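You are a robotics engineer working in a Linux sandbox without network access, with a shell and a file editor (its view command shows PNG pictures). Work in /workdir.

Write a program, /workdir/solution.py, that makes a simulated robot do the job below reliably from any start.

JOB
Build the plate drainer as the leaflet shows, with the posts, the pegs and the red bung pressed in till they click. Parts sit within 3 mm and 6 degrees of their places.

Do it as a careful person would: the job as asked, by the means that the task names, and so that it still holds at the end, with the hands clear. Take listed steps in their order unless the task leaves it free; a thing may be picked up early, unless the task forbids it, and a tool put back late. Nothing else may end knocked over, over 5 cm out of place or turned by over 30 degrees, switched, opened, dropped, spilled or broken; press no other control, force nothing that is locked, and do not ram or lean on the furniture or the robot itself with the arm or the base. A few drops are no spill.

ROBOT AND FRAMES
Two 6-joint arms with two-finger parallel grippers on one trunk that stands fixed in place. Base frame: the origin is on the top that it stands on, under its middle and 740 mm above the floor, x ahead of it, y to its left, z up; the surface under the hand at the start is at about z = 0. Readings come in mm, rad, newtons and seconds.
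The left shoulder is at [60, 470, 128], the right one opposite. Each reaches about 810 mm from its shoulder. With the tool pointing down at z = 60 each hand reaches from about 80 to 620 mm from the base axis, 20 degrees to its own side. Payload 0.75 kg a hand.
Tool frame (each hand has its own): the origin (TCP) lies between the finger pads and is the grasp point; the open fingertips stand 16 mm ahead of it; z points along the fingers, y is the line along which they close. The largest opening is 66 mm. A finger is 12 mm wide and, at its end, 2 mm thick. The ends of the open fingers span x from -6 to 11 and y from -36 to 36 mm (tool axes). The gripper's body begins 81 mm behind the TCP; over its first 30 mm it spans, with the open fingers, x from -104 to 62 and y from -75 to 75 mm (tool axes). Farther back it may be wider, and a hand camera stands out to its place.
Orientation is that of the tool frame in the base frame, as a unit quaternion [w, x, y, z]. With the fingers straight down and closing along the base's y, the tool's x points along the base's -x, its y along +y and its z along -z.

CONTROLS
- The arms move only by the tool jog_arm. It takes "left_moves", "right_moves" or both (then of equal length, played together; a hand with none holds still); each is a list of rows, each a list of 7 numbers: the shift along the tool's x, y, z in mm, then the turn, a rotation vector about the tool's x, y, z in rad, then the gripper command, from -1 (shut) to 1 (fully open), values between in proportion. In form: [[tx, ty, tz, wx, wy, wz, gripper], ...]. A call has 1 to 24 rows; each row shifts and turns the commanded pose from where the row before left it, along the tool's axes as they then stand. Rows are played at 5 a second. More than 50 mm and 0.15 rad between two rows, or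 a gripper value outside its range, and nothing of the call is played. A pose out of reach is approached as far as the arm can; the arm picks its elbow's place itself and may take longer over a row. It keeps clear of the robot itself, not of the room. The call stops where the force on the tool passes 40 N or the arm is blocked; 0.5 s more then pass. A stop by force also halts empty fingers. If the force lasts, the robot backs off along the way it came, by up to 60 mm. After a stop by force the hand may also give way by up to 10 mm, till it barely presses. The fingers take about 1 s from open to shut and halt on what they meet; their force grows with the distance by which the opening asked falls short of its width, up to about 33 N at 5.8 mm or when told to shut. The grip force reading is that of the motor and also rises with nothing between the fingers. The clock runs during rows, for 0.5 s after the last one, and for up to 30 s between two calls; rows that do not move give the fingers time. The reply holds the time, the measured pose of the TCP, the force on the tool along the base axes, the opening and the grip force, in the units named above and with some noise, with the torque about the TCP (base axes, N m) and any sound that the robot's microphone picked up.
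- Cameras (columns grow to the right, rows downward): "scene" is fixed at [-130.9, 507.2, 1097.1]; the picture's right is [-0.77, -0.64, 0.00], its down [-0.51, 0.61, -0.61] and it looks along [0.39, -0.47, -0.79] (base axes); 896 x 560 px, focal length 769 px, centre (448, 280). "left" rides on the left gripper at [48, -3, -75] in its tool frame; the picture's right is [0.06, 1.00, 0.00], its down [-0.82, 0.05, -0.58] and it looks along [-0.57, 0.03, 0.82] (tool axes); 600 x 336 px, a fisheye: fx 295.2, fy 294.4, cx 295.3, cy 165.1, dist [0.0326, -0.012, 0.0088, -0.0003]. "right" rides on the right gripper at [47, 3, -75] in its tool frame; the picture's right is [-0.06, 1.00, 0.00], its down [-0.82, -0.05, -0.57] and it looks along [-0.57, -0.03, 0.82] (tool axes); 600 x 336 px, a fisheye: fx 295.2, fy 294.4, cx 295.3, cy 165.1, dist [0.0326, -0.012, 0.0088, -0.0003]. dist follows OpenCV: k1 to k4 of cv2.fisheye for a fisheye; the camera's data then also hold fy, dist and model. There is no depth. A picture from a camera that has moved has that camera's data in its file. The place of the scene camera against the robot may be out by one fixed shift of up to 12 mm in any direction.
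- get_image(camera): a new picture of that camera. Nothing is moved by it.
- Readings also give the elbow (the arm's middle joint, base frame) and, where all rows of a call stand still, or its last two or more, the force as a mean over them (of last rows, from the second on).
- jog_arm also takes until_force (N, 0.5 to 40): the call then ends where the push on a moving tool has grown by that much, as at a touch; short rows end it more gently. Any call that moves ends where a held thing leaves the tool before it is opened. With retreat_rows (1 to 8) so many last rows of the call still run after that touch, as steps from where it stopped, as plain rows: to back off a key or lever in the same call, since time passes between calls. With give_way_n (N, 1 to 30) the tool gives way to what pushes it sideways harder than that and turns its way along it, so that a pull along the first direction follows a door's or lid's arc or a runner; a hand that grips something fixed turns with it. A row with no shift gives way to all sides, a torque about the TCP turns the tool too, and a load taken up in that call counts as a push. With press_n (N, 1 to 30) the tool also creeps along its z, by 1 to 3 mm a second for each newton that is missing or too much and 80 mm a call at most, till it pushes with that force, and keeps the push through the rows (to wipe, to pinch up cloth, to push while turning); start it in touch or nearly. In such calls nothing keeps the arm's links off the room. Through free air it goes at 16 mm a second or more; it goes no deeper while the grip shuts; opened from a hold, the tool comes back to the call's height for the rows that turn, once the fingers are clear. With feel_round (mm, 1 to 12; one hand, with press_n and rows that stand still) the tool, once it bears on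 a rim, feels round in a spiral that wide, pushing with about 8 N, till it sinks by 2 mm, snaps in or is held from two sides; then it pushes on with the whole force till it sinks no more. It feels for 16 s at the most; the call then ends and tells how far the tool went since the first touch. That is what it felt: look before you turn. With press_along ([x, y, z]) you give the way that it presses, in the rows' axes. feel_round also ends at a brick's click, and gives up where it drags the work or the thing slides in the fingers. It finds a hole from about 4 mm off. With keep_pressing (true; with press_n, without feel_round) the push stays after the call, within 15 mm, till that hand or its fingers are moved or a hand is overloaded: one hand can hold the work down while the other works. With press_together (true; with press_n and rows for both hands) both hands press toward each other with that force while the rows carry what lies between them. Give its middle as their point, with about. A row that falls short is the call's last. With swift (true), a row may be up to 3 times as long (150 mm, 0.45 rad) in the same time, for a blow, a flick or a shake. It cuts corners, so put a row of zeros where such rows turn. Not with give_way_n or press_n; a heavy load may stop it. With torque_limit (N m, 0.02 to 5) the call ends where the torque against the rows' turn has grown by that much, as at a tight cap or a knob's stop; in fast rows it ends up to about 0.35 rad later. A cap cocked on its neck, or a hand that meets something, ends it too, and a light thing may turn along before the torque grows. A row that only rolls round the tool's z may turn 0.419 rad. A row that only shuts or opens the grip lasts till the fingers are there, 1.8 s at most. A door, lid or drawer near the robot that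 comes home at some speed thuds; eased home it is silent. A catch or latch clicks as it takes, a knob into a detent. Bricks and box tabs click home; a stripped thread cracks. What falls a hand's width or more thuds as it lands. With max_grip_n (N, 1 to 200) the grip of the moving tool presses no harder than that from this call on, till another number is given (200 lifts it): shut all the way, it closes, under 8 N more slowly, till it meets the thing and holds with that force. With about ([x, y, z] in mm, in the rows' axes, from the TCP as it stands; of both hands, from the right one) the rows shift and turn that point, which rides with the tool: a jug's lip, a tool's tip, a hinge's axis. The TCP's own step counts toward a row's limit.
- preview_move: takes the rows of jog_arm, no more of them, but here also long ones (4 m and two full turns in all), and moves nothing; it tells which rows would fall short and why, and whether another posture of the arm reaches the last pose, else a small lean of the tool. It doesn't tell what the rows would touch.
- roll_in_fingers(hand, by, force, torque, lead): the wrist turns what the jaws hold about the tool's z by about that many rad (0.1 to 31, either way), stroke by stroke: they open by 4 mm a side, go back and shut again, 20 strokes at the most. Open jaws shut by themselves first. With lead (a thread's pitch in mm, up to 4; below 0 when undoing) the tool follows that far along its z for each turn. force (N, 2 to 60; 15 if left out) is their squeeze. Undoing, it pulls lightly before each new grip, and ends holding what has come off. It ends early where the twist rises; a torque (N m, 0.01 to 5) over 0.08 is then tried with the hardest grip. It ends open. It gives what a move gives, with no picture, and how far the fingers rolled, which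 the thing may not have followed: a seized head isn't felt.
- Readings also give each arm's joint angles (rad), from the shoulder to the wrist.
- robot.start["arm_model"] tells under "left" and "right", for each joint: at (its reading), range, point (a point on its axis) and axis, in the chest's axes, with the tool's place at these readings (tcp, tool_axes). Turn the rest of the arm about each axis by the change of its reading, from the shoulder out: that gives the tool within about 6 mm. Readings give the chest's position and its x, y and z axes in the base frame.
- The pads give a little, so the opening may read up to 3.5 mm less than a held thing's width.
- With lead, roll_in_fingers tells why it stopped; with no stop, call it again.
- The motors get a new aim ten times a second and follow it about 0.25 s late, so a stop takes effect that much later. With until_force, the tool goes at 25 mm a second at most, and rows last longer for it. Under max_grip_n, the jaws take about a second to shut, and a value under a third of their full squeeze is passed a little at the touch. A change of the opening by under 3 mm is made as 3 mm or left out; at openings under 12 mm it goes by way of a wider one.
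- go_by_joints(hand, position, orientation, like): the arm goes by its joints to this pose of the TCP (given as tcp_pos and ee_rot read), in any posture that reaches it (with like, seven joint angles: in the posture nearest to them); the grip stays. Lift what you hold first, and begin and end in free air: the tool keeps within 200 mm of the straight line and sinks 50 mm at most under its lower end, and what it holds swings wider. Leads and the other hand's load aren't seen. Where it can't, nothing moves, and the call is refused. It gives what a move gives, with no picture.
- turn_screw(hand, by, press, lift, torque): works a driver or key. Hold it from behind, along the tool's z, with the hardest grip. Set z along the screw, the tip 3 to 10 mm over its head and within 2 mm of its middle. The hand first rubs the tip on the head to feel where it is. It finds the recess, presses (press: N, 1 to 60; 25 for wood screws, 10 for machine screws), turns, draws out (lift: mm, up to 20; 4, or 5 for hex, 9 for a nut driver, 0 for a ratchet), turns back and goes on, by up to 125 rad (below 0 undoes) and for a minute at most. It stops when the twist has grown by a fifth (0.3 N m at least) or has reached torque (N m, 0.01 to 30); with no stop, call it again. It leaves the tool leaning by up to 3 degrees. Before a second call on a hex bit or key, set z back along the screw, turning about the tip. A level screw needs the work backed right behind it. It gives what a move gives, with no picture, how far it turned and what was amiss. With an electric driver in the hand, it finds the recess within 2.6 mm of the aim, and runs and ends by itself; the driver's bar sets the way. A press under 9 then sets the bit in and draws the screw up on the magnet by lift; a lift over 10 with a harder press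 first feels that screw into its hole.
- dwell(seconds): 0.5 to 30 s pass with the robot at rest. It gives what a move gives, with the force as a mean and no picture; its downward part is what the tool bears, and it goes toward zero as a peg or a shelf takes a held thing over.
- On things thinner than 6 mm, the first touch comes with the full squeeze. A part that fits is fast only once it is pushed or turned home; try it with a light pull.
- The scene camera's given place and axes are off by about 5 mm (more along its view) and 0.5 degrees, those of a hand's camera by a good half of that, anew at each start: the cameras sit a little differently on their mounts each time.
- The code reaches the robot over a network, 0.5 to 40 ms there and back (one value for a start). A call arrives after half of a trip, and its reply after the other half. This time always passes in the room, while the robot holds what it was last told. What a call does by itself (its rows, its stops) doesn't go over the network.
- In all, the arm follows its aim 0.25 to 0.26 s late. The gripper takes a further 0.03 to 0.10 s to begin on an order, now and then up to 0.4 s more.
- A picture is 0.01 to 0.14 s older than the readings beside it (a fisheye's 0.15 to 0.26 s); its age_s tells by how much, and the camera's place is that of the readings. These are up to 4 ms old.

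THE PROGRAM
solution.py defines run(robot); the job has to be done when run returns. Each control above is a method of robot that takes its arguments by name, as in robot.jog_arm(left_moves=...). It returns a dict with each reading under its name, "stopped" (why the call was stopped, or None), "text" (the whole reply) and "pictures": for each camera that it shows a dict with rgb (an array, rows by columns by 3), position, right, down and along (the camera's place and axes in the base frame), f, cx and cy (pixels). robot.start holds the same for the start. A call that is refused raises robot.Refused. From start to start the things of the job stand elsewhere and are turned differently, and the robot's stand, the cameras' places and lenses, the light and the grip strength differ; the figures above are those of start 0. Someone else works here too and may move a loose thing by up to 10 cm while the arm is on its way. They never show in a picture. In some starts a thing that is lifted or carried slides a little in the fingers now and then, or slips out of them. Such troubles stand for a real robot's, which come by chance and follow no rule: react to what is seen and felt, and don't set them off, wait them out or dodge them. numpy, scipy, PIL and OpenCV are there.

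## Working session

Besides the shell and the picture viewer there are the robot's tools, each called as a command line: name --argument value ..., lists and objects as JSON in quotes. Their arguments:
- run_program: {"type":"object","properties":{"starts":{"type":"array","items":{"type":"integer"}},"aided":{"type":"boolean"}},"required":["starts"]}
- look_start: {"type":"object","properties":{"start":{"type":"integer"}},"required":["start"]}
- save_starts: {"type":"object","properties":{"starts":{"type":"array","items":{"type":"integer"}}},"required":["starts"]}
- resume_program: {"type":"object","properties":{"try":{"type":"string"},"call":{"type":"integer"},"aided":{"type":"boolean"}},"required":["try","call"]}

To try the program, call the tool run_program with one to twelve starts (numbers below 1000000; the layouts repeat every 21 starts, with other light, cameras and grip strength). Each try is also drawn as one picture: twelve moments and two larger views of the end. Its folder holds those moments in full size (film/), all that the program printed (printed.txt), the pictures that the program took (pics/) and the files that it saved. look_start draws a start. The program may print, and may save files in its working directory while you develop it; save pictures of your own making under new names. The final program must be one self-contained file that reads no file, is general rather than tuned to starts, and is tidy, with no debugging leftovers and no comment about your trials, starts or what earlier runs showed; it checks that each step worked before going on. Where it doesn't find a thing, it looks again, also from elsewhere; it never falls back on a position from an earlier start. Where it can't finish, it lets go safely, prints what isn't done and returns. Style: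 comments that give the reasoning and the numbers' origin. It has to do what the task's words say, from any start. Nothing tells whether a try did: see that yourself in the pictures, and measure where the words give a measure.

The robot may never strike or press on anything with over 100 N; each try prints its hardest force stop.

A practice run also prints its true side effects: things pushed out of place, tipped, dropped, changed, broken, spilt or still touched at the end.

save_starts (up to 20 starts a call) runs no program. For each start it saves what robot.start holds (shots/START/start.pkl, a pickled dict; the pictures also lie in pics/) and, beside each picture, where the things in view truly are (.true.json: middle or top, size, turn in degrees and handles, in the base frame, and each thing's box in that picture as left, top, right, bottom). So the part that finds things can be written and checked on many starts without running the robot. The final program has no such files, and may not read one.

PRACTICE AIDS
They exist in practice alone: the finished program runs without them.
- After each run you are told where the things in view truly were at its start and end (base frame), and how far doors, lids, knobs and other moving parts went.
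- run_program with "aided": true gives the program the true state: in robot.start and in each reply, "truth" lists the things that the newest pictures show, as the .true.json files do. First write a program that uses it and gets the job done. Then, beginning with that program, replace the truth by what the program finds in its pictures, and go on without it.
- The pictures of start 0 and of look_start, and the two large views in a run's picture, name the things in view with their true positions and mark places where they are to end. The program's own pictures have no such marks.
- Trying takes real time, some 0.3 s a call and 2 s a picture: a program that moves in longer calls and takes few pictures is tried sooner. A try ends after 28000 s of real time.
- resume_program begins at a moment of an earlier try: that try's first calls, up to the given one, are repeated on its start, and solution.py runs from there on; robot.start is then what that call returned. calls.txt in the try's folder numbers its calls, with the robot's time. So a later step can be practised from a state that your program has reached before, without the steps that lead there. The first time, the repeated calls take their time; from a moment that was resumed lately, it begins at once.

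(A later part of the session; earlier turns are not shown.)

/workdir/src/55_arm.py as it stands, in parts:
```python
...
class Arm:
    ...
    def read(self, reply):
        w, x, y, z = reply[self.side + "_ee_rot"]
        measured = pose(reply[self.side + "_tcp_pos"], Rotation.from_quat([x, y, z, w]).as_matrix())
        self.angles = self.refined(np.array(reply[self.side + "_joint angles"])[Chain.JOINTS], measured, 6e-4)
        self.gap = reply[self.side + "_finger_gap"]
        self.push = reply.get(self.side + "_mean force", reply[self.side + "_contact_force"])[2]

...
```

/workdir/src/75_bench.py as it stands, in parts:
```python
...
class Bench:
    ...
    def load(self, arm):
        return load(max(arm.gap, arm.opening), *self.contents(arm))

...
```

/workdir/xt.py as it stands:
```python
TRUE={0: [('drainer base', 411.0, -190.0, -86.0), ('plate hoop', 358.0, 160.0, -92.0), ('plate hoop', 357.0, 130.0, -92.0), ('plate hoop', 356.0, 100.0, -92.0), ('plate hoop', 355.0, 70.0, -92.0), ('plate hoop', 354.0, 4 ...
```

```bash
cd /workdir && cat src/80_handling.py
```

```text
# ---------------------------------------------------------------------------------------------
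# Handling: taking a part, fitting it and pressing it home.
# ---------------------------------------------------------------------------------------------

class Seat:
    """Where a part belongs: a pose on a holder, `depth` mm below its mouth and `throat` mm below its narrows."""

    def __init__(self, kind, holder, where, depth, throat=None):
        self.kind, self.holder, self.where, self.depth, self.throat = kind, holder, where, depth, throat or depth

    @property
    def place(self):
        return self.holder.place @ self.where

    def misfit(self, part):
        """How far the part's tips are from their places, sideways and upward, and its tilt."""
        off = inverse(self.place) @ part.place
        tips = min((moved(off @ turn, self.kind.tips) - self.kind.tips for turn in self.kind.turns),
                   key=lambda miss: abs(miss).max())
        return np.hypot(tips[:, 0], tips[:, 1]).max(), tips[:, 2].max(), tilt(off)


class Handler(Surveyor):
    CLEAR = 20.0                # parts are carried this far above what they stand in
    PADS = [(PAD_X, 0, 10)]     # the point of the hand that a grasp has to get right

    def jostle(self, thing, mm):
        """Allow for a thing that stands on a level face having been pushed a little."""
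        lever = carry(pose(axes=thing.place[:3, :3].T))
        self.chart.loosen(thing, lever @ flat(mm, mm / 3) @ lever.T)

    @staticmethod
    def slip(part, mm):
        """The covariance of a held part's sliding between the pads, and turning about its grasp."""
        lever = carry(inverse(part.seat) @ shift(PAD_X, 0, 8))
        about_x = 1.5 if part.kind is HOOP else 0.15      # a round wire rolls between the pads
        return lever @ spread(np.array([1, 0.1, 1]) * mm, np.array([about_x, 1.5, 0.15]) * mm) @ lever.T

    def track(self, thing, photos):
        """Measure a thing and what it stands in, which may have been pushed. Returns those that showed."""
        root = thing.root
        # The wider the search, the likelier a fit by chance, so the more support is asked for.
        for mm, least in (1.5, 0.45), (10, 0.55):
            if root.holder:
                self.chart.loosen(root, self.slip(root, mm / 2))
            else:
                self.jostle(root, mm)
            shown = {each: self.accept(each, self.measure(each, photos), least) for each in dict.fromkeys([root, thing])}
            found = {each for each, verdicts in shown.items() if any(verdicts.values())}
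            if found or not any(shown.values()):
                break
        return found

    def verify(self, thing):
        """A poor view proves nothing, so a thing counts as lost only after a look from close by."""
        if thing.root.holder:
            raise Trouble(f"the {thing.kind.name} does not show in the hand")
        if not self.confirm(thing):
            self.lose(thing, "is not where it was seen")

    @staticmethod
    def lose(thing, how):
        thing.holder, thing.seat, thing.lost, thing.fast = None, thing.place, True, False
        raise Trouble(f"the {thing.kind.name} {how}")

    def holds(self, arm, part, place, rise, grasps):
        """Those of the grasps that work on the part if it stands at a place: {grasp: (cost, turn)}."""
        space, found = self.space(arm, part, other_angles=self.parking(self.other(arm))), {}
        for grasp in grasps:
            for cost, turn in space.visits(place, part.kind, grasp, inverse(grasp.tool), rise)[:1]:
                found[grasp] = grasp.cost + cost, turn
        return found

    def rise(self, part):
        """How far a part has to be lifted to be clear of what it stands in or lies among."""
        if isinstance(part.holder, Thing):
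            return self.CLEAR + {HOOP: 28, DIVIDER: 20 if part.holder.kind is STAND else 82}.get(part.kind, 20)
        balls = moved_balls(part.place, part.kind.shape.balls)
        space = Space(self.right, [thing for thing in self.known if thing is not part and not thing.kind.berth], None)
        return self.CLEAR + max([10] + [up for up in range(10, 130, 5) if space.gap(balls + (0, 0, up, 0), 4) < 4])

    def reach_for(self, arm, part, grasp, turn):
        """Bring the open hand to a grasp on a part, which is measured anew from close by."""
        def goal(back):
            return part.place @ turn @ grasp.tool @ shift(z=-back)

        arm.open_to(grasp.opening)
        for _ in range(3):
            self.travel(arm, arm.solve(goal(STANDOFF)))
            if not self.track(part, [arm.photograph()]):
                self.verify(part.root)
                self.park(self.other(arm))
                self.travel(arm, arm.solve(goal(STANDOFF)))
            if np.linalg.norm(pose_error(goal(STANDOFF), arm.place)[:3]) < 8:
                break
        arm.go(goal(18), speed=100)
        for back in (9, 3.5, 0.5, 0, 0):
            arm.creep(goal(back), self.PADS)
            if np.linalg.norm(moved(arm.place, self.PADS) - moved(goal(0), self.PADS)) < 1.2:
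                break
        return six_of(inverse(goal(0)) @ arm.place)

    @staticmethod
    def grips(arm):
        """Whether the fingers are shut on the part. The pads give, so the gap reads up to 3.5 mm less."""
        return max(arm.grasp.width - 4.5, 0.7) < arm.gap < arm.grasp.width + 2.5

    def pick(self, arm, part, grasp, turn):
        """Take a part from where it stands, or from the other hand."""
        other, source, rise = self.other(arm), part.root, self.rise(part)
        handed = part.holder is other
        if not handed:
            self.park(other)
        miss, arm.grasp = self.reach_for(arm, part, grasp, turn), grasp
        arm.open_to(0)
        if not self.grips(arm):
            self.withdraw(arm)
            self.chart.loosen(part, spread(1.5, 2))
            self.verify(part)
            raise Trouble(f"the {part.kind.name} did not come between the fingers")
        # The pads centre and square the part, but leave it as it was in their own plane.
        part.holder, part.seat = arm, inverse(grasp.tool @ nudge(miss * (1, 0, 1, 0, 1, 0)))
        part.fast, part.taken = False, True
        self.chart.enter(part, spread(0.5, 0.7) + self.slip(part, 1.5))
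        if handed:
            self.withdraw(other)
            self.park(other)
        else:
            arm.go(shift(z=rise) @ arm.place, speed=60)
        if source is not part:
            self.jostle(source, 2)

    @staticmethod
    def withdraw(arm):
        arm.open_to(arm.grasp.opening)
        arm.go(arm.place @ shift(z=-STANDOFF), speed=80)

    def watch(self, part, unlike=()):
        """Put the free hand where its camera best tells the places of the held part's tips."""
        arm, watcher = part.holder, self.other(part.holder)
        alike = self.all(LEAFLET) + self.all(ROOM) if part.kind.paint == WHITE else []

        def promise(photo):
            back = inverse(photo.camera)
            return photo.promise(part.kind.shape, back @ part.place, self.in_front(photo, [part]),
                                 [(thing.kind.shape, back @ thing.place) for thing in alike])

        # A hand sees what it holds foreshortened and in its own shadow, so that counts for little.
        known = np.linalg.inv(spread(0.5, 0.7) + self.slip(part, 3)) + 0.02 * promise(arm.imagine(arm.angles, arm.gap))
        levers = np.vstack([carry(shift(*-tip))[:3] / np.c_[[*part.kind.play, 3]] for tip in part.kind.tips])

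        def blur(angles):
            photo = watcher.imagine(angles, OPEN)
            view = inverse(photo.camera) @ part.place
            error = np.linalg.inv(0.3 * promise(photo) + np.linalg.inv(spread(50, 50)))
            error = np.linalg.inv(known + np.linalg.inv(error + Chart.bias(part.kind.shape, view)))
            return np.trace(levers @ error @ levers.T) * 10 ** sum(effort(angles, old) < 0.4 for old in unlike)

        middle = moved(part.place, np.minimum(part.kind.shape.middle, 25))
        options = [angles for distance in (190, 250, 330, 440)
                   for angles in islice(self.viewpoints(watcher, middle, distance, (25, 40, 52, 64), berth=45), 0, 28, 2)]
        self.look_from(watcher, sorted(options, key=blur))
        return watcher.angles

    def sight(self, part, photos, slip):
        """Measure a held part that has slid by about `slip` mm, or more if the pictures don't agree with that.
        Returns {photo: whether it showed the part}."""
        trials = []
        for mm in (slip, 5, 10):
            self.chart.loosen(part, self.slip(part, mm))
            fits = self.measure(part, photos)
            # The wider the search, the more merit comes by chance.
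            trials.append((sum(fit.merit for fit in fits) - mm / 2, fits, self.chart.covariance.copy()))
            if mm > slip and all(fit.support > 0.5 for fit in max(trials, key=lambda trial: trial[0])[1]):
                break
        _, fits, self.chart.covariance = max(trials, key=lambda trial: trial[0])
        return self.accept(part, fits, 0.45)

    def line_up(self, part, seat, goal, viewpoints):
        """Bring the held part to a pose over its seat, by both cameras."""
        arm, there = part.holder, False
        if seat.holder.holder:
            self.jostle(seat.holder, 0.5)
        for _ in range(4):
            self.check_grip(part)
            photos = [self.other(arm).photograph(), arm.photograph()]
            there, seen = self.track(seat.holder, photos) or there, self.sight(part, photos, 1)
            if not (there and seen.get(photos[0])):
                viewpoints.append(self.watch(part, viewpoints))
                continue
            tips = moved(part.seat, part.kind.tips)
            if abs(moved(arm.place, tips) - moved(goal(), tips))[:, :2].max() < 4:
                break
            arm.go(goal(), speed=60)
        if not there:
            self.lose(seat.holder.root, "is not where it was seen")

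    def lower(self, part, goal, seat, stop):
        """Lead the part's tips into a seat and on to `stop`. Returns where they got to, in the part's axes.

        All steps go downward, so that the joints' friction, and with it the force read in free
        air, stays the same from one to the next: up to 4.5 N, while a touch reads 5.5 N or more.
        """
        arm, tips = part.holder, moved(part.seat, part.kind.tips)

        def miss():
            return moved(inverse(goal(0) @ part.seat) @ arm.place, tips) - part.kind.tips

        arm.prime(goal(seat.depth))
        for above in (13, 9, 6.5, 4.5, 3.2, 2.2, 1.5):
            if above < miss()[:, 2].mean() - seat.depth - 1 or above < 5:
                arm.creep(goal(seat.depth + above), tips)
            if (above < 5 and abs(miss()[:, :2]).max() < 0.5) or (above < 7 and arm.push > 6):
                break
        height = min(miss()[:, 2].mean(), seat.depth + 3)
        while height > stop:
            free, height = miss().mean(0), max(height - (2 if height > seat.throat - 2 else 6), stop)
            arm.creep(goal(height), tips)
            now = miss().mean(0)
            # The wrist is soft: a part that bears on the rim is pushed aside before much force shows.
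            if part.kind.slender and now[2] > seat.throat - 10 and (arm.push > 5.5 or np.hypot(*now[:2]) > 3):
                return np.r_[free[:2], seat.depth]
            if arm.push > 6 and height > stop:
                # A chamfer may yet lead it in; aiming deeper instead would push it aside.
                self.press(arm, 12, 2.5)
                height = miss()[:, 2].mean()
                if now[2] - height < 1.2 or arm.clicked:
                    return np.r_[free[:2], now[2]]
        return miss().mean(0)

    @staticmethod
    def press(arm, most, travel):
        """Push down till a click, till so many newtons, or till the tool has sunk by `travel`."""
        reference = arm.place
        for _ in range(12):
            if arm.clicked or arm.push > most - 1 or reference[2, 3] - arm.place[2, 3] > travel:
                break
            arm.bear_down(reference, min(6, most + 1 - arm.push))
        # Take the load off before the fingers open, or the hand would drop as they do.
        for _ in range(3):
            if arm.push > 6:
                arm.bear_down(reference, 3 - arm.push)

    @staticmethod
    def likeliest(misses, play):
        """Where to aim. The pictures are good to about 0.8 mm, and the spots round a miss are less
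        likely; but the arm's steps scatter as much, so one miss proves little."""
        spots = np.mgrid[-4:4.1:0.2, -4:4.1:0.2].transpose(1, 2, 0)
        odds = 1 / (1 + dots(spots, spots) / 4) ** 3
        for miss in misses:
            odds *= 1 - 0.75 * np.exp(-(((spots - miss) / play) ** 4).sum(2))
        return spots.reshape(-1, 2)[cv2.GaussianBlur(odds, (0, 0), 0.8 / 0.2).argmax()]

    def way_in(self, part, seat):
        """Which way round the held part is best brought to a seat, or None if the hand can't get there."""
        arm = part.holder
        space = self.space(arm, other_angles=self.parking(self.other(arm)))
        visits = space.visits(seat.place, part.kind, arm.grasp, part.seat, seat.depth + self.CLEAR)
        return visits[0][1] if visits else None

    def fit(self, part, seat, turn):
        """Put the held part into its seat and let go of it. Returns whether it clicked."""
        arm, kind, misses, aim = part.holder, part.kind, [], np.zeros(2)

        def goal(height=seat.depth + 14):
            return seat.place @ turn @ shift(*aim, height) @ inverse(part.seat)

        self.park(self.other(arm))
        self.travel(arm, arm.solve(goal(seat.depth + self.CLEAR)))
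        viewpoints, arm.clicked = [], False
        for attempt in range(12):
            if attempt % 3 == 0:
                viewpoints.append(self.watch(part, viewpoints))
            aim = self.likeliest(misses, kind.play)
            self.line_up(part, seat, goal, viewpoints)
            try:
                *aside, height = self.lower(part, goal, seat, min(6, seat.depth - 3) if kind.presses else -1.5)
                misses.append(aim + aside)
                if height < max(seat.throat - 4, 8):
                    self.press(arm, *((33, 13) if kind.presses else (12, height - 0.7)))
                    # A part can also swing aside in the fingers, which the readings wouldn't tell.
                    if arm.clicked or self.shows_in(part, seat, seat.depth - 3 if kind.presses else 4, viewpoints):
                        break
            except Trouble:
                self.check_grip(part)
            arm.go(shift(z=goal(seat.depth + 16)[2, 3] - arm.place[2, 3]) @ arm.place, speed=60)
            self.chart.loosen(part, self.slip(part, 1.5))
        else:
            raise Trouble(f"the {kind.name} does not go in")
        part.holder, part.seat = seat.holder, seat.where @ turn
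        self.chart.enter(part, spread(0.2, 0.3) if arm.clicked else spread((0.7, 0.7, 3), 1.2))
        self.withdraw(arm)
        return arm.clicked

    def shows_in(self, part, seat, height, viewpoints):
        """Whether both cameras now show the held part in line with its seat, and at most so high above it."""
        for looks_left in (2, 1, 0):
            photos = [self.other(part.holder).photograph(), part.holder.photograph()]
            self.track(seat.holder, photos)
            seen, (aside, above, _) = self.sight(part, photos, 2), seat.misfit(part)
            # Beside a socket a tip is 10 mm off or more, beside the divider's groove 6 mm.
            if aside > 2 + 2 * min(part.kind.play) or above > height:
                break
            if seen and all(seen.values()):
                return True
            if looks_left:
                viewpoints.append(self.watch(part, viewpoints))
        return False

    def check_grip(self, part):
        """If the fingers shut on nothing, chart the part as lost and give up the step."""
        part.holder.open_to(0)
        if part.holder.gap < 0.7:
            self.lose(part, "slipped out of the fingers")

    def set_down(self, part, place):
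        """Put the held part on the table and let go of it."""
        arm = part.holder

        def goal(height):
            return shift(z=height) @ place @ inverse(part.seat)

        self.travel(arm, arm.solve(goal(self.CLEAR + 10)))
        self.sight(part, [arm.photograph()], 1)
        arm.go(goal(14), speed=60)
        for height in (9, 6, 3.5, 1.5, 0, -1.5, -3):
            arm.creep(goal(height), self.PADS)
            if height < 6 and arm.push > 5.5:
                break
        part.holder, part.seat = None, part.place
        if part.kind.stands and tilt(part.place) < 10 * DEG:
            part.seat = on_table(*part.place[:2, 3], heading(part.place))
        else:
            part.lost = True        # there is no telling how it will come to rest
        self.chart.enter(part, flat(2, 3))
        self.withdraw(arm)

    def press_home(self, part):
        """Bear on a part that stands in its socket with the fingers' ends. Returns whether it clicked."""
        options = [(cost, arm, grasp, turn) for arm in self.arms
                   for grasp, (cost, turn) in self.holds(arm, part, part.place, 0, part.kind.presses).items()]
        if not options:
            raise Trouble(f"the {part.kind.name} can't be reached to be pressed")
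        _, arm, arm.grasp, turn = min(options, key=lambda option: option[0])
        self.park(self.other(arm))
        self.reach_for(arm, part, arm.grasp, turn)
        arm.open_to(0)
        arm.clicked = False
        with suppress(Trouble):
            self.press(arm, 36, 16)
        self.withdraw(arm)
        return arm.clicked

    def inspect(self, part, seat):
        """Measure a part that has been let go of against its seat."""
        if part not in self.track(part, [arm.photograph() for arm in self.arms]):
            self.chart.loosen(part, spread(2, 4))
            self.verify(part)
        return seat.misfit(part)
```

```bash
cd /workdir && cat src/85_passing.py src/90_job.py
```

```text
# ---------------------------------------------------------------------------------------------
# Fetching: getting a part into a hand that can fit it, if need be by way of the other hand.
# ---------------------------------------------------------------------------------------------

class Fetcher(Handler):
    def fetch(self, parts, seat):
        """Get the handiest of some like parts into a hold that is good for a seat. Returns it and its turn."""
        fittings = {arm: self.holds(arm, parts[0], seat.place, seat.depth + self.CLEAR, seat.kind.grasps)
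                    for arm in self.arms}
        for _ in range(6):
            part = next((part for part in parts if part.holder in self.arms), None)
            if part is None:
                for lost in (part for part in parts if part.lost):
                    self.hunt(lost)
                self.pick(*self.choose(parts, fittings))
                continue
            turn = self.way_in(part, seat) if part.holder.grasp in seat.kind.grasps else None
            if turn is not None:
                return part, turn
            fittings[part.holder].pop(part.holder.grasp, None)
            self.pass_on(part, fittings)
        raise Trouble(f"the {seat.kind.name} can't be brought to its seat")

    def choose(self, parts, fittings):
        """Which arm is to take which part, and how: straight to its seat if that can be done."""
        def options(grasps_of):
            found = [(cost + fittings[arm].get(grasp, (0,))[0], arm, part, grasp, turn) for arm in self.arms for part in parts
                     for grasp, (cost, turn) in self.holds(arm, part, part.place, self.rise(part), grasps_of(arm, part)).items()]
            return [option[1:] for option in sorted(found, key=lambda option: option[0])]

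        for option in options(lambda arm, _: fittings[arm]):
            return option
        kind, tried = parts[0].kind, []
        for grasps_of in (lambda *_: kind.grasps + kind.offers), (lambda _, part: self.rescues(part)):
            for arm, part, grasp, turn in options(grasps_of)[:16]:
                tried.append((arm, part, grasp, turn))
                if self.passage(arm, part, grasp, inverse(grasp.tool), fittings):
                    return tried[-1]
        if not tried:
            raise Trouble(f"the {kind.name} is out of reach")
        return tried[0]

    @staticmethod
    def rescues(part):
        """Holds on a part that lies any way up: from above, and as deep as the table allows."""
        grasps = []
        for (point, way, width), turn in product(part.kind.pinches, part.kind.turns[:1 + (len(part.kind.turns) == 2)]):
            place = part.place @ turn
            point, way = moved(place, point), place[:3, :3] @ way
            for across, pitch in product((way, -way), (0, 20, -20, 40, -40)) if abs(way[2]) < 0.6 else ():
                ahead = unit(np.cross(across, Z))
                frame = inverse(part.place) @ pose(point, np.c_[ahead, across, np.cross(ahead, across)])
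                dip = 4.75 * abs(np.sin(pitch * DEG)) + (width + 12) / 2 * abs(way[2])
                depth = min(8, (point[2] - dip) / np.cos(pitch * DEG) - 0.5)
                grasp = Grasp((0, 0, 0), depth, width, pitch=pitch, cost=2 * abs(way[2]) - depth / 4, frame=frame)
                coming = np.vstack([moved_balls(grasp.tool @ shift(z=-back), load(grasp.opening)) for back in (0, 15, 30)])
                if depth > 0.8 and part.kind.shape.gap(coming, 2) > 1.5:
                    grasps.append(grasp)
        return grasps

    def passage(self, *hold):
        """A way to get a part from one hold into a fitting one, as a function that does it; or None."""
        return self.relay(*hold) or self.meeting(*hold)

    def pass_on(self, part, fittings):
        """Where there is no passage, the part is laid down in the open, to be taken anew."""
        giver = part.holder
        self.park(self.other(giver))
        passage = self.passage(giver, part, giver.grasp, part.seat, fittings)
        passage() if passage else self.lay_down(part)

    @staticmethod
    def handy_spots(*arms):
        """(cost, x, y) all over the table. An arm works best some 400 mm from its shoulder."""
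        return sorted((sum((np.hypot(*(arm.chain.points[0, :2] - (x, y))) - 400) ** 2 for arm in arms), x, y)
                      for x, y in product(range(150, 520, 30), range(-420, 330, 30)))

    def lay_down(self, part):
        """Leave the held part in the open: as upright as the arm can if it stands, else as flat."""
        arm, shape, attitudes = part.holder, part.kind.shape, []
        self.park(self.other(arm))
        space, in_hand = self.space(arm), load(arm.grasp.opening, part)
        for yaw, pitch, roll in product(range(-120, 121, 30), range(-30, 61, 15), (0, -30, 30)):
            tool = pose(axes=pointing(yaw, pitch, roll))
            balls, middle = moved_balls(tool, in_hand), moved(tool @ part.seat, shape.middle)
            tool = shift(-middle[0], -middle[1], 1 - (balls[:, 2] - balls[:, 3]).min()) @ tool
            height = moved(tool @ part.seat, shape.middle)[2]
            attitudes.append((height / 50 + part.kind.stands * tilt(tool @ part.seat) + abs(roll) / 200, tool))
        spots = sorted(self.handy_spots(arm)[:150], key=lambda spot: -space.gap(np.array([[*spot[1:], 20, 0]]), shape.radius + 40))
        for (_, tool), (_, x, y) in product(sorted(attitudes, key=lambda attitude: attitude[0]), spots[:12]):
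            tool = shift(x, y) @ tool
            if (space.gap(moved_balls(tool, in_hand), FAR) >= FAR and space.stretch(tool, shift(z=30) @ tool, in_hand)
                    and space.stretch(tool, tool @ shift(z=-STANDOFF), load(arm.grasp.opening))):
                return self.set_down(part, tool @ part.seat)
        raise Trouble(f"there is no room to lay the {part.kind.name} down")

    def relay(self, giver, part, grasp, seat, fittings):
        """A passage by a free place on the table, where the giver can stand the part and a fitting hold take it."""
        kind, space = part.kind, self.space(giver, part, other_angles=self.parking(self.other(giver)))
        yaws = np.arange(0, 2 * np.pi / len(kind.turns), 30 * DEG)
        places = [(far, taker, on_table(x, y, yaw)) for taker in self.arms if fittings[taker] and kind.stands
                  for far, x, y in self.handy_spots(giver, taker) for yaw in yaws]
        free = ((taker, place) for _, taker, place in sorted(places, key=lambda place: place[0])
                if space.gap(moved_balls(place, kind.shape.balls), 26) > 25)
        found = []
        for taker, place in islice(free, 60):
            for cost, turn in space.visits(place, kind, grasp, seat, self.CLEAR + 10, 1):
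                easiest = sorted(fittings[taker], key=fittings[taker].get)[:6]
                for other, (more, _) in self.holds(taker, part, place, self.CLEAR + 10, easiest).items():
                    found.append((cost + more + fittings[taker][other][0], place @ turn))
            if len(found) > 12:
                break
        return partial(self.set_down, part, min(found, key=lambda option: option[0])[1]) if found else None

    def hand_over(self, part, posture, grasp, turn):
        self.travel(part.holder, posture)
        self.pick(self.other(part.holder), part, grasp, turn)

    def meeting(self, giver, part, grasp, seat, fittings):
        """A passage through the air: the giver holds the part out, and the other hand takes it."""
        taker, pairs = self.other(giver), []
        held = load(grasp.width)
        leaving = np.vstack([moved_balls(shift(z=-back), load(grasp.opening)) for back in (0, 15, 40)])
        for other, turn in product(fittings[taker], part.kind.turns):
            tool = seat @ turn @ other.tool         # the taker's, in the giver's frame
            coming = np.vstack([moved_balls(tool @ shift(z=-back), load(other.opening)) for back in (0, 15, 40)])
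            room = min(Space.between(held, coming), Space.between(leaving, moved_balls(tool, load(other.width))))
            if room > 9:
                pairs.append((fittings[taker][other][0] + 20 / min(room, 25), other, turn, tool))
        options = []
        for cost, other, turn, tool in sorted(pairs, key=lambda pair: pair[0])[:4]:
            # Both hands come from above, evenly to either side of the plumb line.
            down = unit(Z + tool[:3, 2])
            upright = Rotation.align_vectors([-Z], [down])[0].as_matrix()
            for x, y, yaw in product((260, 340), (-50, 50), np.arange(12) * 30 * DEG):
                mine = on_table(x, y, yaw, 200) @ pose(axes=upright)
                postures = giver.posture(mine), taker.posture(mine @ tool)
                if giver.ease(postures[0]) > 0.05 and taker.ease(postures[1]) > 0.05:
                    options.append((cost + sum(map(strain, postures)), mine, other, turn, tool))
        space = self.space(giver, part, other_angles=self.parking(taker))
        for _, mine, other, turn, tool in sorted(options, key=lambda option: option[0])[:12]:
            going = space.stretch(mine, mine @ shift(z=-STANDOFF), load(grasp.opening))
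            if going and space.clearance(going[0], load(grasp.width, part, seat)) > FAR:
                theirs = self.space(taker, part, other_angles=going[0], other_gap=grasp.width)
                if theirs.stretch(mine @ tool, mine @ tool @ shift(z=-STANDOFF), load(other.opening)):
                    return partial(self.hand_over, part, going[0], other, turn)
        return None


# ---------------------------------------------------------------------------------------------
# The job.
# ---------------------------------------------------------------------------------------------

class Builder(Fetcher):
    def __init__(self, robot):
        super().__init__(robot)
        self.fitted = []

    def seats(self, base):
        """The leaflet's steps, in order."""
        yield Seat(BUNG, base, shift(*DRAIN, 9), 7)
        for x in HOOP_XS:
            yield Seat(HOOP, base, shift(x, 0, 8), 24)
        for socket in PEG_SOCKETS:
            yield Seat(PEG, base, shift(*socket, 8), 18)
        yield Seat(CADDY, base, shift(*FENCE, 8), 14)
        yield Seat(DIVIDER, self.all(CADDY)[0], shift(z=4) @ spin(Z, 90 * DEG), 80.7, 77)
        for corner in CORNERS:
            yield Seat(POST, base, shift(*corner, 10), 18)
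        for y in (84, -84):
            yield Seat(LONG_RAIL, base, shift(0, y, 98), 22)
        for x in (-134, 134):
            yield Seat(SHORT_RAIL, base, shift(x, 0, 108) @ spin(Z, 90 * DEG), 12)

    def at_hand(self, seat):
        """The parts to choose from for a seat. A holder that is lost and needed is looked for first."""
        parts = [part for part in self.all(seat.kind) if part not in self.fitted]
        # A part that was begun with, and is in a hand or astray, is dealt with before any other.
        parts = [part for part in parts if part.taken] or parts
        for thing in [seat.holder.root] + [part.root for part in parts if part.root is not part]:
            if thing.lost:
                self.hunt(thing)
        return parts

    def secure(self, part, seat, clicked):
        """Make sure that a part is home. A click tells so; else it has to show there, within 2 mm."""
        for presses_left in (2, 1, 0):
            if clicked:
                return
            aside, above, lean = self.inspect(part, seat)
            if aside > 2.5 or above > seat.depth - 2 or not (part.kind.presses and presses_left):
                break
            clicked = self.press_home(part)
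        if max(aside, above) > 2.2 or lean > 5 * DEG:
            raise Trouble(f"the {part.kind.name} does not sit right")

    def recover(self):
        """After any trouble: see what the hands still hold, and draw empty ones back."""
        for arm in self.arms:
            with suppress(Trouble):
                for part in self.contents(arm):
                    self.check_grip(part)
            with suppress(Trouble):
                if not self.contents(arm) and arm.grasp and arm.place[2, 3] < 150:
                    self.withdraw(arm)

    def install(self, seat):
        for tries_left in range(7, -1, -1):
            try:
                part, turn = self.fetch(self.at_hand(seat), seat)
                self.secure(part, seat, self.fit(part, seat, turn))
                part.fast = bool(part.kind.presses)
                return self.fitted.append(part)
            except Trouble as trouble:
                print(f"Fitting a {seat.kind.name}: {trouble}.")
                self.recover()
                if not tries_left or isinstance(trouble, Missing):
                    raise

    def build(self):
        for seat in self.seats(self.survey()):
            self.install(seat)

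    def finish(self):
        """Let go of whatever is still held, and take both hands away."""
        for arm in self.arms:
            with suppress(Trouble):
                for part in self.contents(arm):
                    self.lay_down(part)
            with suppress(Trouble):
                self.park(arm)

    def left_over(self):
        counts = {kind.name: count - sum(part.kind is kind for part in self.fitted) for kind, count in KIT.items()}
        return ", ".join(f"{name} ({count})" for name, count in counts.items() if count)


def run(robot):
    builder = Builder(robot)
    try:
        builder.build()
    except Trouble as trouble:
        print(f"Not done, since {trouble}. Still to be fitted: {builder.left_over()}.")
    builder.finish()
```

```bash
cd /workdir && cat fake.py rec.py skip.py drop.py plan.py none.py; head -c 600 xt.py; ls shots; ls runs | tail -8
```

```text
"""Kinematic stand-in for the robot, to catch crashes before a real try."""
import pickle,numpy as np,sys,os,time
ns={};exec(open('/workdir/solution.py').read(),ns);globals().update({k:v for k,v in ns.items() if k[0]!='_'})
FG={'left':5,'right':5}
class Fake:
    class Refused(Exception):pass
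    def __init__(s,n):
        s.start=pickle.load(open(f'/workdir/shots/{n%21%20}/start.pkl','rb'));s.A={d:Arm(s,d) for d in('left','right')};s.o=dict(s.start,pictures={},stopped=None,text='')
    def jog_arm(s,**k):
        for d,a in s.A.items():
            for r in k.get(d+'_moves',[]):
                assert np.linalg.norm(r[:3])<=50 and np.linalg.norm(r[3:6])<=.15
                g=a.chain.forward(a.command)[0]@nudge(np.array(r[:6]))
                for _ in range(4):t,J=a.chain.slopes(a.command);a.command=a.command+np.linalg.lstsq(J,pose_error(g,t),rcond=None)[0]
                a.angles=np.clip(a.angles,a.command-a.lag(a.command,np.ones(6)),a.command-a.lag(a.command,-np.ones(6)))
                s.o[d+'_finger_gap']=max(33*(r[6]+1),FG[d])
            t=a.chain.forward(a.angles)[0];q=Rotation.from_matrix(t[:3,:3]).as_quat()
            s.o[d+'_tcp_pos']=t[:3,3];s.o[d+'_ee_rot']=[q[3],*q[:3]];s.o[d+'_joint angles']=np.insert(a.angles,2,0)
        return dict(s.o)
    def get_image(s,camera):
        a=s.A[camera];c=a.chain.forward(a.angles)[0]@a.given_mount
        return dict(text='',pictures={camera:dict(s.start['pictures'][camera],rgb=np.zeros((336,600,3),np.uint8)+9,position=c[:3,3],right=c[:3,0],down=c[:3,1],along=c[:3,2])})
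class _F:
    support=.8;merit=9
    def __init__(s,p):s.photo=p
Bench.measure=lambda B,t,ps:[_F(p) for p in ps]
Bench.accept=lambda B,t,fs,l:{f.photo:True for f in fs}
_r=Handler.reach_for
def _r2(B,arm,part,g,t):
    FG[arm.side]=max(g.width-1,0);return _r(B,arm,part,g,t)
Handler.reach_for=_r2
def _press(B,arm,most,travel):arm.clicked=most>20
Handler.press=_press
exec(open('/workdir/xt.py').read())
ROOMS={1:(744,-637),18:(744,-686)}
def survey(B):
    T={}
    for name,x,y,yaw in TRUE[n%21]:T.setdefault(name,[]).append(on_table(x,y,yaw*DEG))
    b=T['drainer base'][0];lx=b[0,3]+130
    if n%21==10:lx=545
    B.add(ROOM,on_table(*ROOMS.get(n%21,(744,-585)),0),flat(10,1));B.add(LEAFLET,on_table(lx,b[1,3],0),flat(10,1));B.add(LEAFLET,on_table(542,510,0),flat(10,1))
    base=B.add(BASE,b,flat(1,.3))
    h=T['plate hoop'];c=np.mean([t[:3,3] for t in h],0)
    stand=B.add(STAND,pose(c,h[0][:3,:3]),flat(5,1.5));block=B.add(BLOCK,T['corner post'][0]@shift(45,20),flat(5,2))
    for H in(stand,block):
        for k,s in PACKED[H.kind]:B.add(k,s,spread(.2,.3),H)
    for name,k in(('spoon caddy',CADDY),('drain bung',BUNG),('long rail',LONG_RAIL),('short rail',SHORT_RAIL)):
        for t in T.get(name,[]):B.add(k,t,flat(5,2))
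    for a in B.arms:a.photograph()
    return base
Surveyor.survey=survey
if len(sys.argv)>1 and sys.argv[1]=='quick':
    sys.argv.pop(1);Handler.watch=lambda B,p,u=():B.other(p.holder).angles
if __name__=='__main__':
  for n in map(int,sys.argv[1:]):
    os.makedirs(f'/tmp/f_start{n}',exist_ok=True);os.chdir(f'/tmp/f_start{n}');ns['_LOG'][0]=None;print('==',n,flush=True);ns['run'](Fake(n))
class Rec:
    """Development wrapper: records every call and reply."""
    def __init__(s,robot):
        import time
        s._r=robot;s.start=robot.start;s.Refused=robot.Refused;s.log=[('start',{},s._strip(robot.start))];s._t=time.time()
    def _strip(s,o):
        o=dict(o);o['pictures']={c:{k:v for k,v in p.items() if k!='rgb'} for c,p in o.get('pictures',{}).items()};return o
    def __getattr__(s,n):
        def f(**k):
            o=getattr(s._r,n)(**k);s.log.append((n,k,s._strip(o)))
            for c,p in o.get('pictures',{}).items():
                import cv2,os
                os.makedirs('im',exist_ok=True);cv2.imwrite(f'im/{len(s.log)-1:04d}_{c}.png',p['rgb'][...,::-1])
            return o
        return f
    def save(s):
        import pickle,time
        pickle.dump(s.log,open('log.pkl','wb'));print('real',round(time.time()-s._t),end=' ')
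import os,time,pickle,traceback
np.set_printoptions(suppress=True,linewidth=200,precision=2)
_LOG=[None]
def note(*a):
    if _LOG[0] is None:_LOG[0]=open('trace.txt','w',buffering=1)
    print(*a,file=_LOG[0])
_accept=Bench.accept
def _accept2(B,t,fits,least):
    es=[six_of(inverse(inverse(f.photo.camera)@t.place)@f.place) for f in fits];r=_accept(B,t,fits,least)
    for f,e in zip(fits,es):
        ph=f.photo;note(f'   [{ph.n}] {ph.arm.side[0]} {t.kind.name} n={f.count} s={f.support:.2f}',e[:3].round(1),(e[3:]/DEG).round(1),'' if r[ph] else 'REJECTED')
        ph.shown=getattr(ph,'shown',[])+[t];snap(B,ph,ph.shown)
    return r
Bench.accept=_accept2
_photo=Arm.photograph
def _photo2(a):
    p=_photo(a);p.n=len(a.robot.log)-1
    if _B:snap(_B[-1],p,[])
    return p
_B=[];_init=Bench.__init__
def _init2(B,r):_init(B,r);_B.append(B)
Bench.__init__=_init2
Arm.photograph=_photo2
def snap(B,ph,things):
    os.makedirs('ov',exist_ok=True)
    pickle.dump(dict(side=ph.arm.side,cam=ph.camera,clear=cv2.imencode('.png',ph.clear)[1],things=[(t.kind.name,t.place,t in things or t.holder in things and t.holder.kind in PACKED) for t in B.things]),open(f'ov/{ph.n:04d}.pkl','wb'))
_REF=[None]
_play=Arm.play
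def _play2(a,commands,**k):
    try:_play(a,commands,**k)
    finally:
        o=a.robot.log[-1][2];said=' | '.join(l for l in o['text'].split('\n') if not l.startswith(('left','right','clock','chest','stops so')))
        if _REF[0] and _REF[0][0] is a:
            e=_REF[0][1]();note(f'    {len(a.robot.log)-1}',e.round(1),'F',np.array(o.get(a.side+'_mean force',o[a.side+'_contact_force'])).round(1),'gap',a.gap,'lag',((a.command-a.angles)*1e3).round().astype(int),said)
        elif said:note(f'    {len(a.robot.log)-1}',a.side,said)
Arm.play=_play2
def traced(cls,name,ref=None):
    f=getattr(cls,name)
    def g(B,*a,**k):
        def d(x):
            if isinstance(x,(Thing,Seat)):return x.kind.name
            if isinstance(x,Arm):return x.side
            if isinstance(x,Grasp):return 'grasp'+str([(K.grasps+K.offers+K.presses).index(x) for K in KINDS_ if x in K.grasps+K.offers+K.presses])
            return x if isinstance(x,(int,float,str)) else ''
        R=B.right.robot;note('>',name,*map(d,a),f'#{len(R.log)}',f"t={[o['clock'] for _,_,o in R.log[-40:] if 'clock' in o][-1]} cpu={time.process_time():.0f}")
        old=_REF[0]
        if ref:_REF[0]=ref(B,*a)
        try:
            r=f(B,*a,**k)
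            if r is not None:note('<',name,r if not isinstance(r,(Thing,Seat)) else r.place[:3,3])
            return r
        except Trouble as e:note('! ',name,e);raise
        finally:_REF[0]=old
    setattr(cls,name,g)
KINDS_=[k for k in list(globals().values()) if isinstance(k,Kind)]
def _lower_ref(B,part,goal,seat,stop):
    return part.holder,lambda:(moved(inverse(goal(seat.depth)@part.seat)@part.place,part.kind.tips[:2])-part.kind.tips[:2]).ravel()
def _press_ref(B,arm,*a):
    r=arm.place;return arm,lambda:pose_error(arm.place,r)*(1,1,1,57,57,57)
_pr=Handler.press;Handler.press=lambda B,*a:_pr(*a)
traced(Handler,'lower',_lower_ref);traced(Handler,'press',_press_ref)
for n_ in('pick','reach_for','fit','inspect','press_home','shows_in','set_down','watch'):traced(Handler,n_)
for n_ in('hunt','confirm','find','calibrate','rummage'):traced(Surveyor,n_)
for n_ in('install','recover','lay_down'):traced(Builder,n_)
_run=run
def run(robot):
    robot=Rec(robot)
    try:_run(robot)
    except Exception:
        note(traceback.format_exc());print(traceback.format_exc()[-300:])
    finally:robot.save();import resource;print('rss',resource.getrusage(0).ru_maxrss//1000,'cpu',round(time.process_time()))
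_heaps=Surveyor.heaps
def _heaps2(B,t,photos,spot):
    B.looks=getattr(B,'looks',0)+1
    if B.looks>8:raise Missing('test: gave up')
    r=_heaps(B,t,photos,spot);note('heaps',[p.n for p in photos],len(r));return r
Surveyor.heaps=_heaps2
# test harness: parts are let go of on purpose to practise the recovery
DROPS={}
_pick=Handler.pick
def _pick2(B,arm,part,*a):
    _pick(B,arm,part,*a)
    k=part.kind.name
    if DROPS.get(k):
        d=DROPS[k].pop(0)
        if d is None:return
        with suppress(Trouble):arm.go(shift(*d[:3])@arm.place@spin(X,d[3]*DEG),speed=60)
        note('DROP',k,part.place[:3,3]);arm.open_to(arm.grasp.width+20);arm.play([arm.command]*3);arm.open_to(0);raise Trouble('test drop')
Handler.pick=_pick2
def _build(B):
    base=B.survey();S=list(B.seats(base))
    for i in PLAN:
        try:B.install(S[i])
        except Trouble as e:
            print('SKIP',S[i].kind.name,repr(e));note('SKIP',traceback.format_exc());B.finish()
            for t in B.all(S[i].kind):
                if t.taken and t not in B.fitted:B.fitted.append(t)
Builder.build=_build
_hunt=Surveyor.hunt
def _hunt2(B,t):
    B.looks=0;_hunt(B,t);note('FOUND',t.kind.name,moved(t.place,t.kind.shape.middle),'z axis',t.place[:3,2],'x axis',t.place[:3,0])
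Surveyor.hunt=_hunt2
_heaps=Surveyor.heaps
def _heaps2(B,t,photos,spot):
    B.looks+=1
    if B.looks>2:raise Missing('test: gave up')
    r=_heaps(B,t,photos,spot);note('heaps',[p.n for p in photos],len(r));return r
Surveyor.heaps=_heaps2
_run0=run
def run(robot):
    global PLAN
    r=np.random.default_rng(int(abs(robot.start['left_tcp_pos'][0]*10+robot.start['right_tcp_pos'][1]*1000)))
    def d(up=60,roll=25):return (*r.uniform(-15,15,2),r.uniform(0,up),r.uniform(-roll,roll))
    PLAN=[0,9,11,12,13,14,15,16,17,18]
    DROPS.update({'bung':[d()],'caddy':[d(70)],'long rail':[d(),None,None,d()],'short rail':[d(),None,None,d()]})
    _run0(robot)

TRUE={0: [('drainer base', 411.0, -190.0, -86.0), ('plate hoop', 358.0, 160.0, -92.0), ('plate hoop', 357.0, 130.0, -92.0), ('plate hoop', 356.0, 100.0, -92.0), ('plate hoop', 355.0, 70.0, -92.0), ('plate hoop', 354.0, 40.0, -92.0), ('plate hoop', 353.0, 10.0, -92.0), ('spoon caddy', 456.0, -456.0, -56.0), ('caddy divider', 359.0, 190.0, -2.0), ('long rail', 153.0, -71.0, 76.0), ('short rail', 383.0, 251.0, -6.0), ('long rail', 226.0, -340.0, -90.0), ('short rail', 476.0, 90.0, -91.0), ('drain bung', 625.0, 110.0, -159.0), ('corner post', 279.0, -411.0, -65.0), ('corner post', 298.0, -452.0, -0
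1
10
11
12
13
14
15
16
17
18
19
2
20
3
4
5
6
7
8
9
018_start90
018_start91
019_start1
019_start10
019_start3
019_start4
019_start6
019_start8
```

```bash
cd /workdir && ls shots/20 shots/20/pics && python3 - <<'E'
import json,glob
exec(open('xt.py').read())
print(TRUE.keys(), len(TRUE[0]), len(TRUE[5]))
for f in glob.glob('shots/20/pics/*.true.json'):
    d=json.load(open(f));print(f,type(d),len(d));print(str(d)[:700])
E
grep -n "xt.py" *.py | head
```

```text
shots/20:
pics
start.pkl

shots/20/pics:
000_left.json
000_left.png
000_left.true.json
000_right.json
000_right.png
000_right.true.json
000_scene.json
000_scene.png
000_scene.true.json
dict_keys([0, 1, 2, 3, 4, 5, 6, 7, 8, 9, 10, 11, 12, 13, 14, 15, 16, 17, 18, 19]) 16 16
shots/20/pics/000_scene.true.json <class 'dict'> 2
{'time_s': 0.0, 'things': [{'name': 'drainer base', 'centre': [395.0, -194.0, 16.0], 'size': [300.0, 200.0, 32.0], 'yaw': -89.0, 'tilt': 0, 'foot_top_z': [0.0, 32.0], 'box': [388, 153, 603, 316]}, {'name': 'plate hoop', 'centre': [352.0, 174.0, 52.0], 'size': [5.0, 96.0, 95.0], 'yaw': -93.0, 'tilt': 0, 'foot_top_z': [4.0, 99.0], 'box': [272, 295, 295, 356]}, {'name': 'plate hoop', 'centre': [350.0, 144.0, 52.0], 'size': [5.0, 96.0, 95.0], 'yaw': -93.0, 'tilt': 0, 'foot_top_z': [4.0, 99.0], 'box': [289, 290, 314, 350]}, {'name': 'plate hoop', 'centre': [349.0, 114.0, 52.0], 'size': [5.0, 96.0, 95.0], 'yaw': -93.0, 'tilt': 0, 'foot_top_z': [4.0, 99.0], 'box': [308, 283, 333, 344]}, {'name': 'p
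shots/20/pics/000_right.true.json <class 'dict'> 2
{'time_s': 0.0, 'things': [{'name': 'drainer base', 'centre': [395.0, -194.0, 16.0], 'size': [300.0, 200.0, 32.0], 'yaw': -89.0, 'tilt': 0, 'foot_top_z': [0.0, 32.0], 'box': [202, -22, 523, 180]}, {'name': 'plate hoop', 'centre': [352.0, 174.0, 52.0], 'size': [5.0, 96.0, 95.0], 'yaw': -93.0, 'tilt': 0, 'foot_top_z': [4.0, 99.0], 'box': [608, 100, 642, 122]}, {'name': 'plate hoop', 'centre': [350.0, 144.0, 52.0], 'size': [5.0, 96.0, 95.0], 'yaw': -93.0, 'tilt': 0, 'foot_top_z': [4.0, 99.0], 'box': [595, 85, 642, 123]}, {'name': 'plate hoop', 'centre': [349.0, 114.0, 52.0], 'size': [5.0, 96.0, 95.0], 'yaw': -93.0, 'tilt': 0, 'foot_top_z': [4.0, 99.0], 'box': [570, 14, 642, 123]}, {'name': 'pla
shots/20/pics/000_left.true.json <class 'dict'> 2
{'time_s': 0.0, 'things': [{'name': 'drainer base', 'centre': [395.0, -194.0, 16.0], 'size': [300.0, 200.0, 32.0], 'yaw': -89.0, 'tilt': 0, 'foot_top_z': [0.0, 32.0], 'box': [-53, 1, 154, 184]}, {'name': 'plate hoop', 'centre': [352.0, 174.0, 52.0], 'size': [5.0, 96.0, 95.0], 'yaw': -93.0, 'tilt': 0, 'foot_top_z': [4.0, 99.0], 'box': [331, 9, 377, 133]}, {'name': 'plate hoop', 'centre': [350.0, 144.0, 52.0], 'size': [5.0, 96.0, 95.0], 'yaw': -93.0, 'tilt': 0, 'foot_top_z': [4.0, 99.0], 'box': [303, 6, 331, 131]}, {'name': 'plate hoop', 'centre': [349.0, 114.0, 52.0], 'size': [5.0, 96.0, 95.0], 'yaw': -93.0, 'tilt': 0, 'foot_top_z': [4.0, 99.0], 'box': [272, 3, 283, 131]}, {'name': 'plate hoo
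dv.py:139:    ns={};exec(open('/workdir/xt.py').read(),ns);T={}
fake.py:34:exec(open('/workdir/xt.py').read())
t9.py:3:exec(open('xt.py').read())
```

```bash
cd /workdir && python3 - <<'E'
import json,glob
exec(open('xt.py').read())
print([t for t in TRUE[5]])
d=json.load(open('shots/20/pics/000_scene.true.json'))['things']
print([(t['name'],t['centre'][0],t['centre'][1],t['yaw']) for t in d])
E
```

```text
[('drainer base', 372.0, -153.0, -94.0), ('plate hoop', 331.0, 218.0, -93.0), ('plate hoop', 330.0, 188.0, -93.0), ('plate hoop', 329.0, 158.0, -93.0), ('plate hoop', 327.0, 128.0, -93.0), ('plate hoop', 326.0, 98.0, -93.0), ('plate hoop', 324.0, 68.0, -93.0), ('spoon caddy', 424.0, -416.0, -160.0), ('caddy divider', 333.0, 248.0, -3.0), ('long rail', 226.0, -10.0, -90.0), ('short rail', 441.0, 225.0, 86.0), ('long rail', 72.0, -224.0, -143.0), ('short rail', 525.0, 147.0, -83.0), ('drain bung', 103.0, -38.0, -173.0), ('corner post', 264.0, -413.0, -118.0), ('corner post', 243.0, -453.0, -118.0)]
[('drainer base', 395.0, -194.0, -89.0), ('plate hoop', 352.0, 174.0, -93.0), ('plate hoop', 350.0, 144.0, -93.0), ('plate hoop', 349.0, 114.0, -93.0), ('plate hoop', 348.0, 84.0, -93.0), ('plate hoop', 346.0, 54.0, -93.0), ('plate hoop', 345.0, 24.0, -93.0), ('spoon caddy', 542.0, -516.0, -4.0), ('caddy divider', 353.0, 204.0, -3.0), ('long rail', 239.0, -109.0, -96.0), ('short rail', 454.0, 152.0, -89.0), ('long rail', 128.0, -127.0, -109.0), ('short rail', 622.0, 151.0, 140.0), ('drain bung', 148.0, 240.0, -26.0), ('corner post', 239.0, -400.0, -87.0), ('corner post', 242.0, -445.0, -87.0)]
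```

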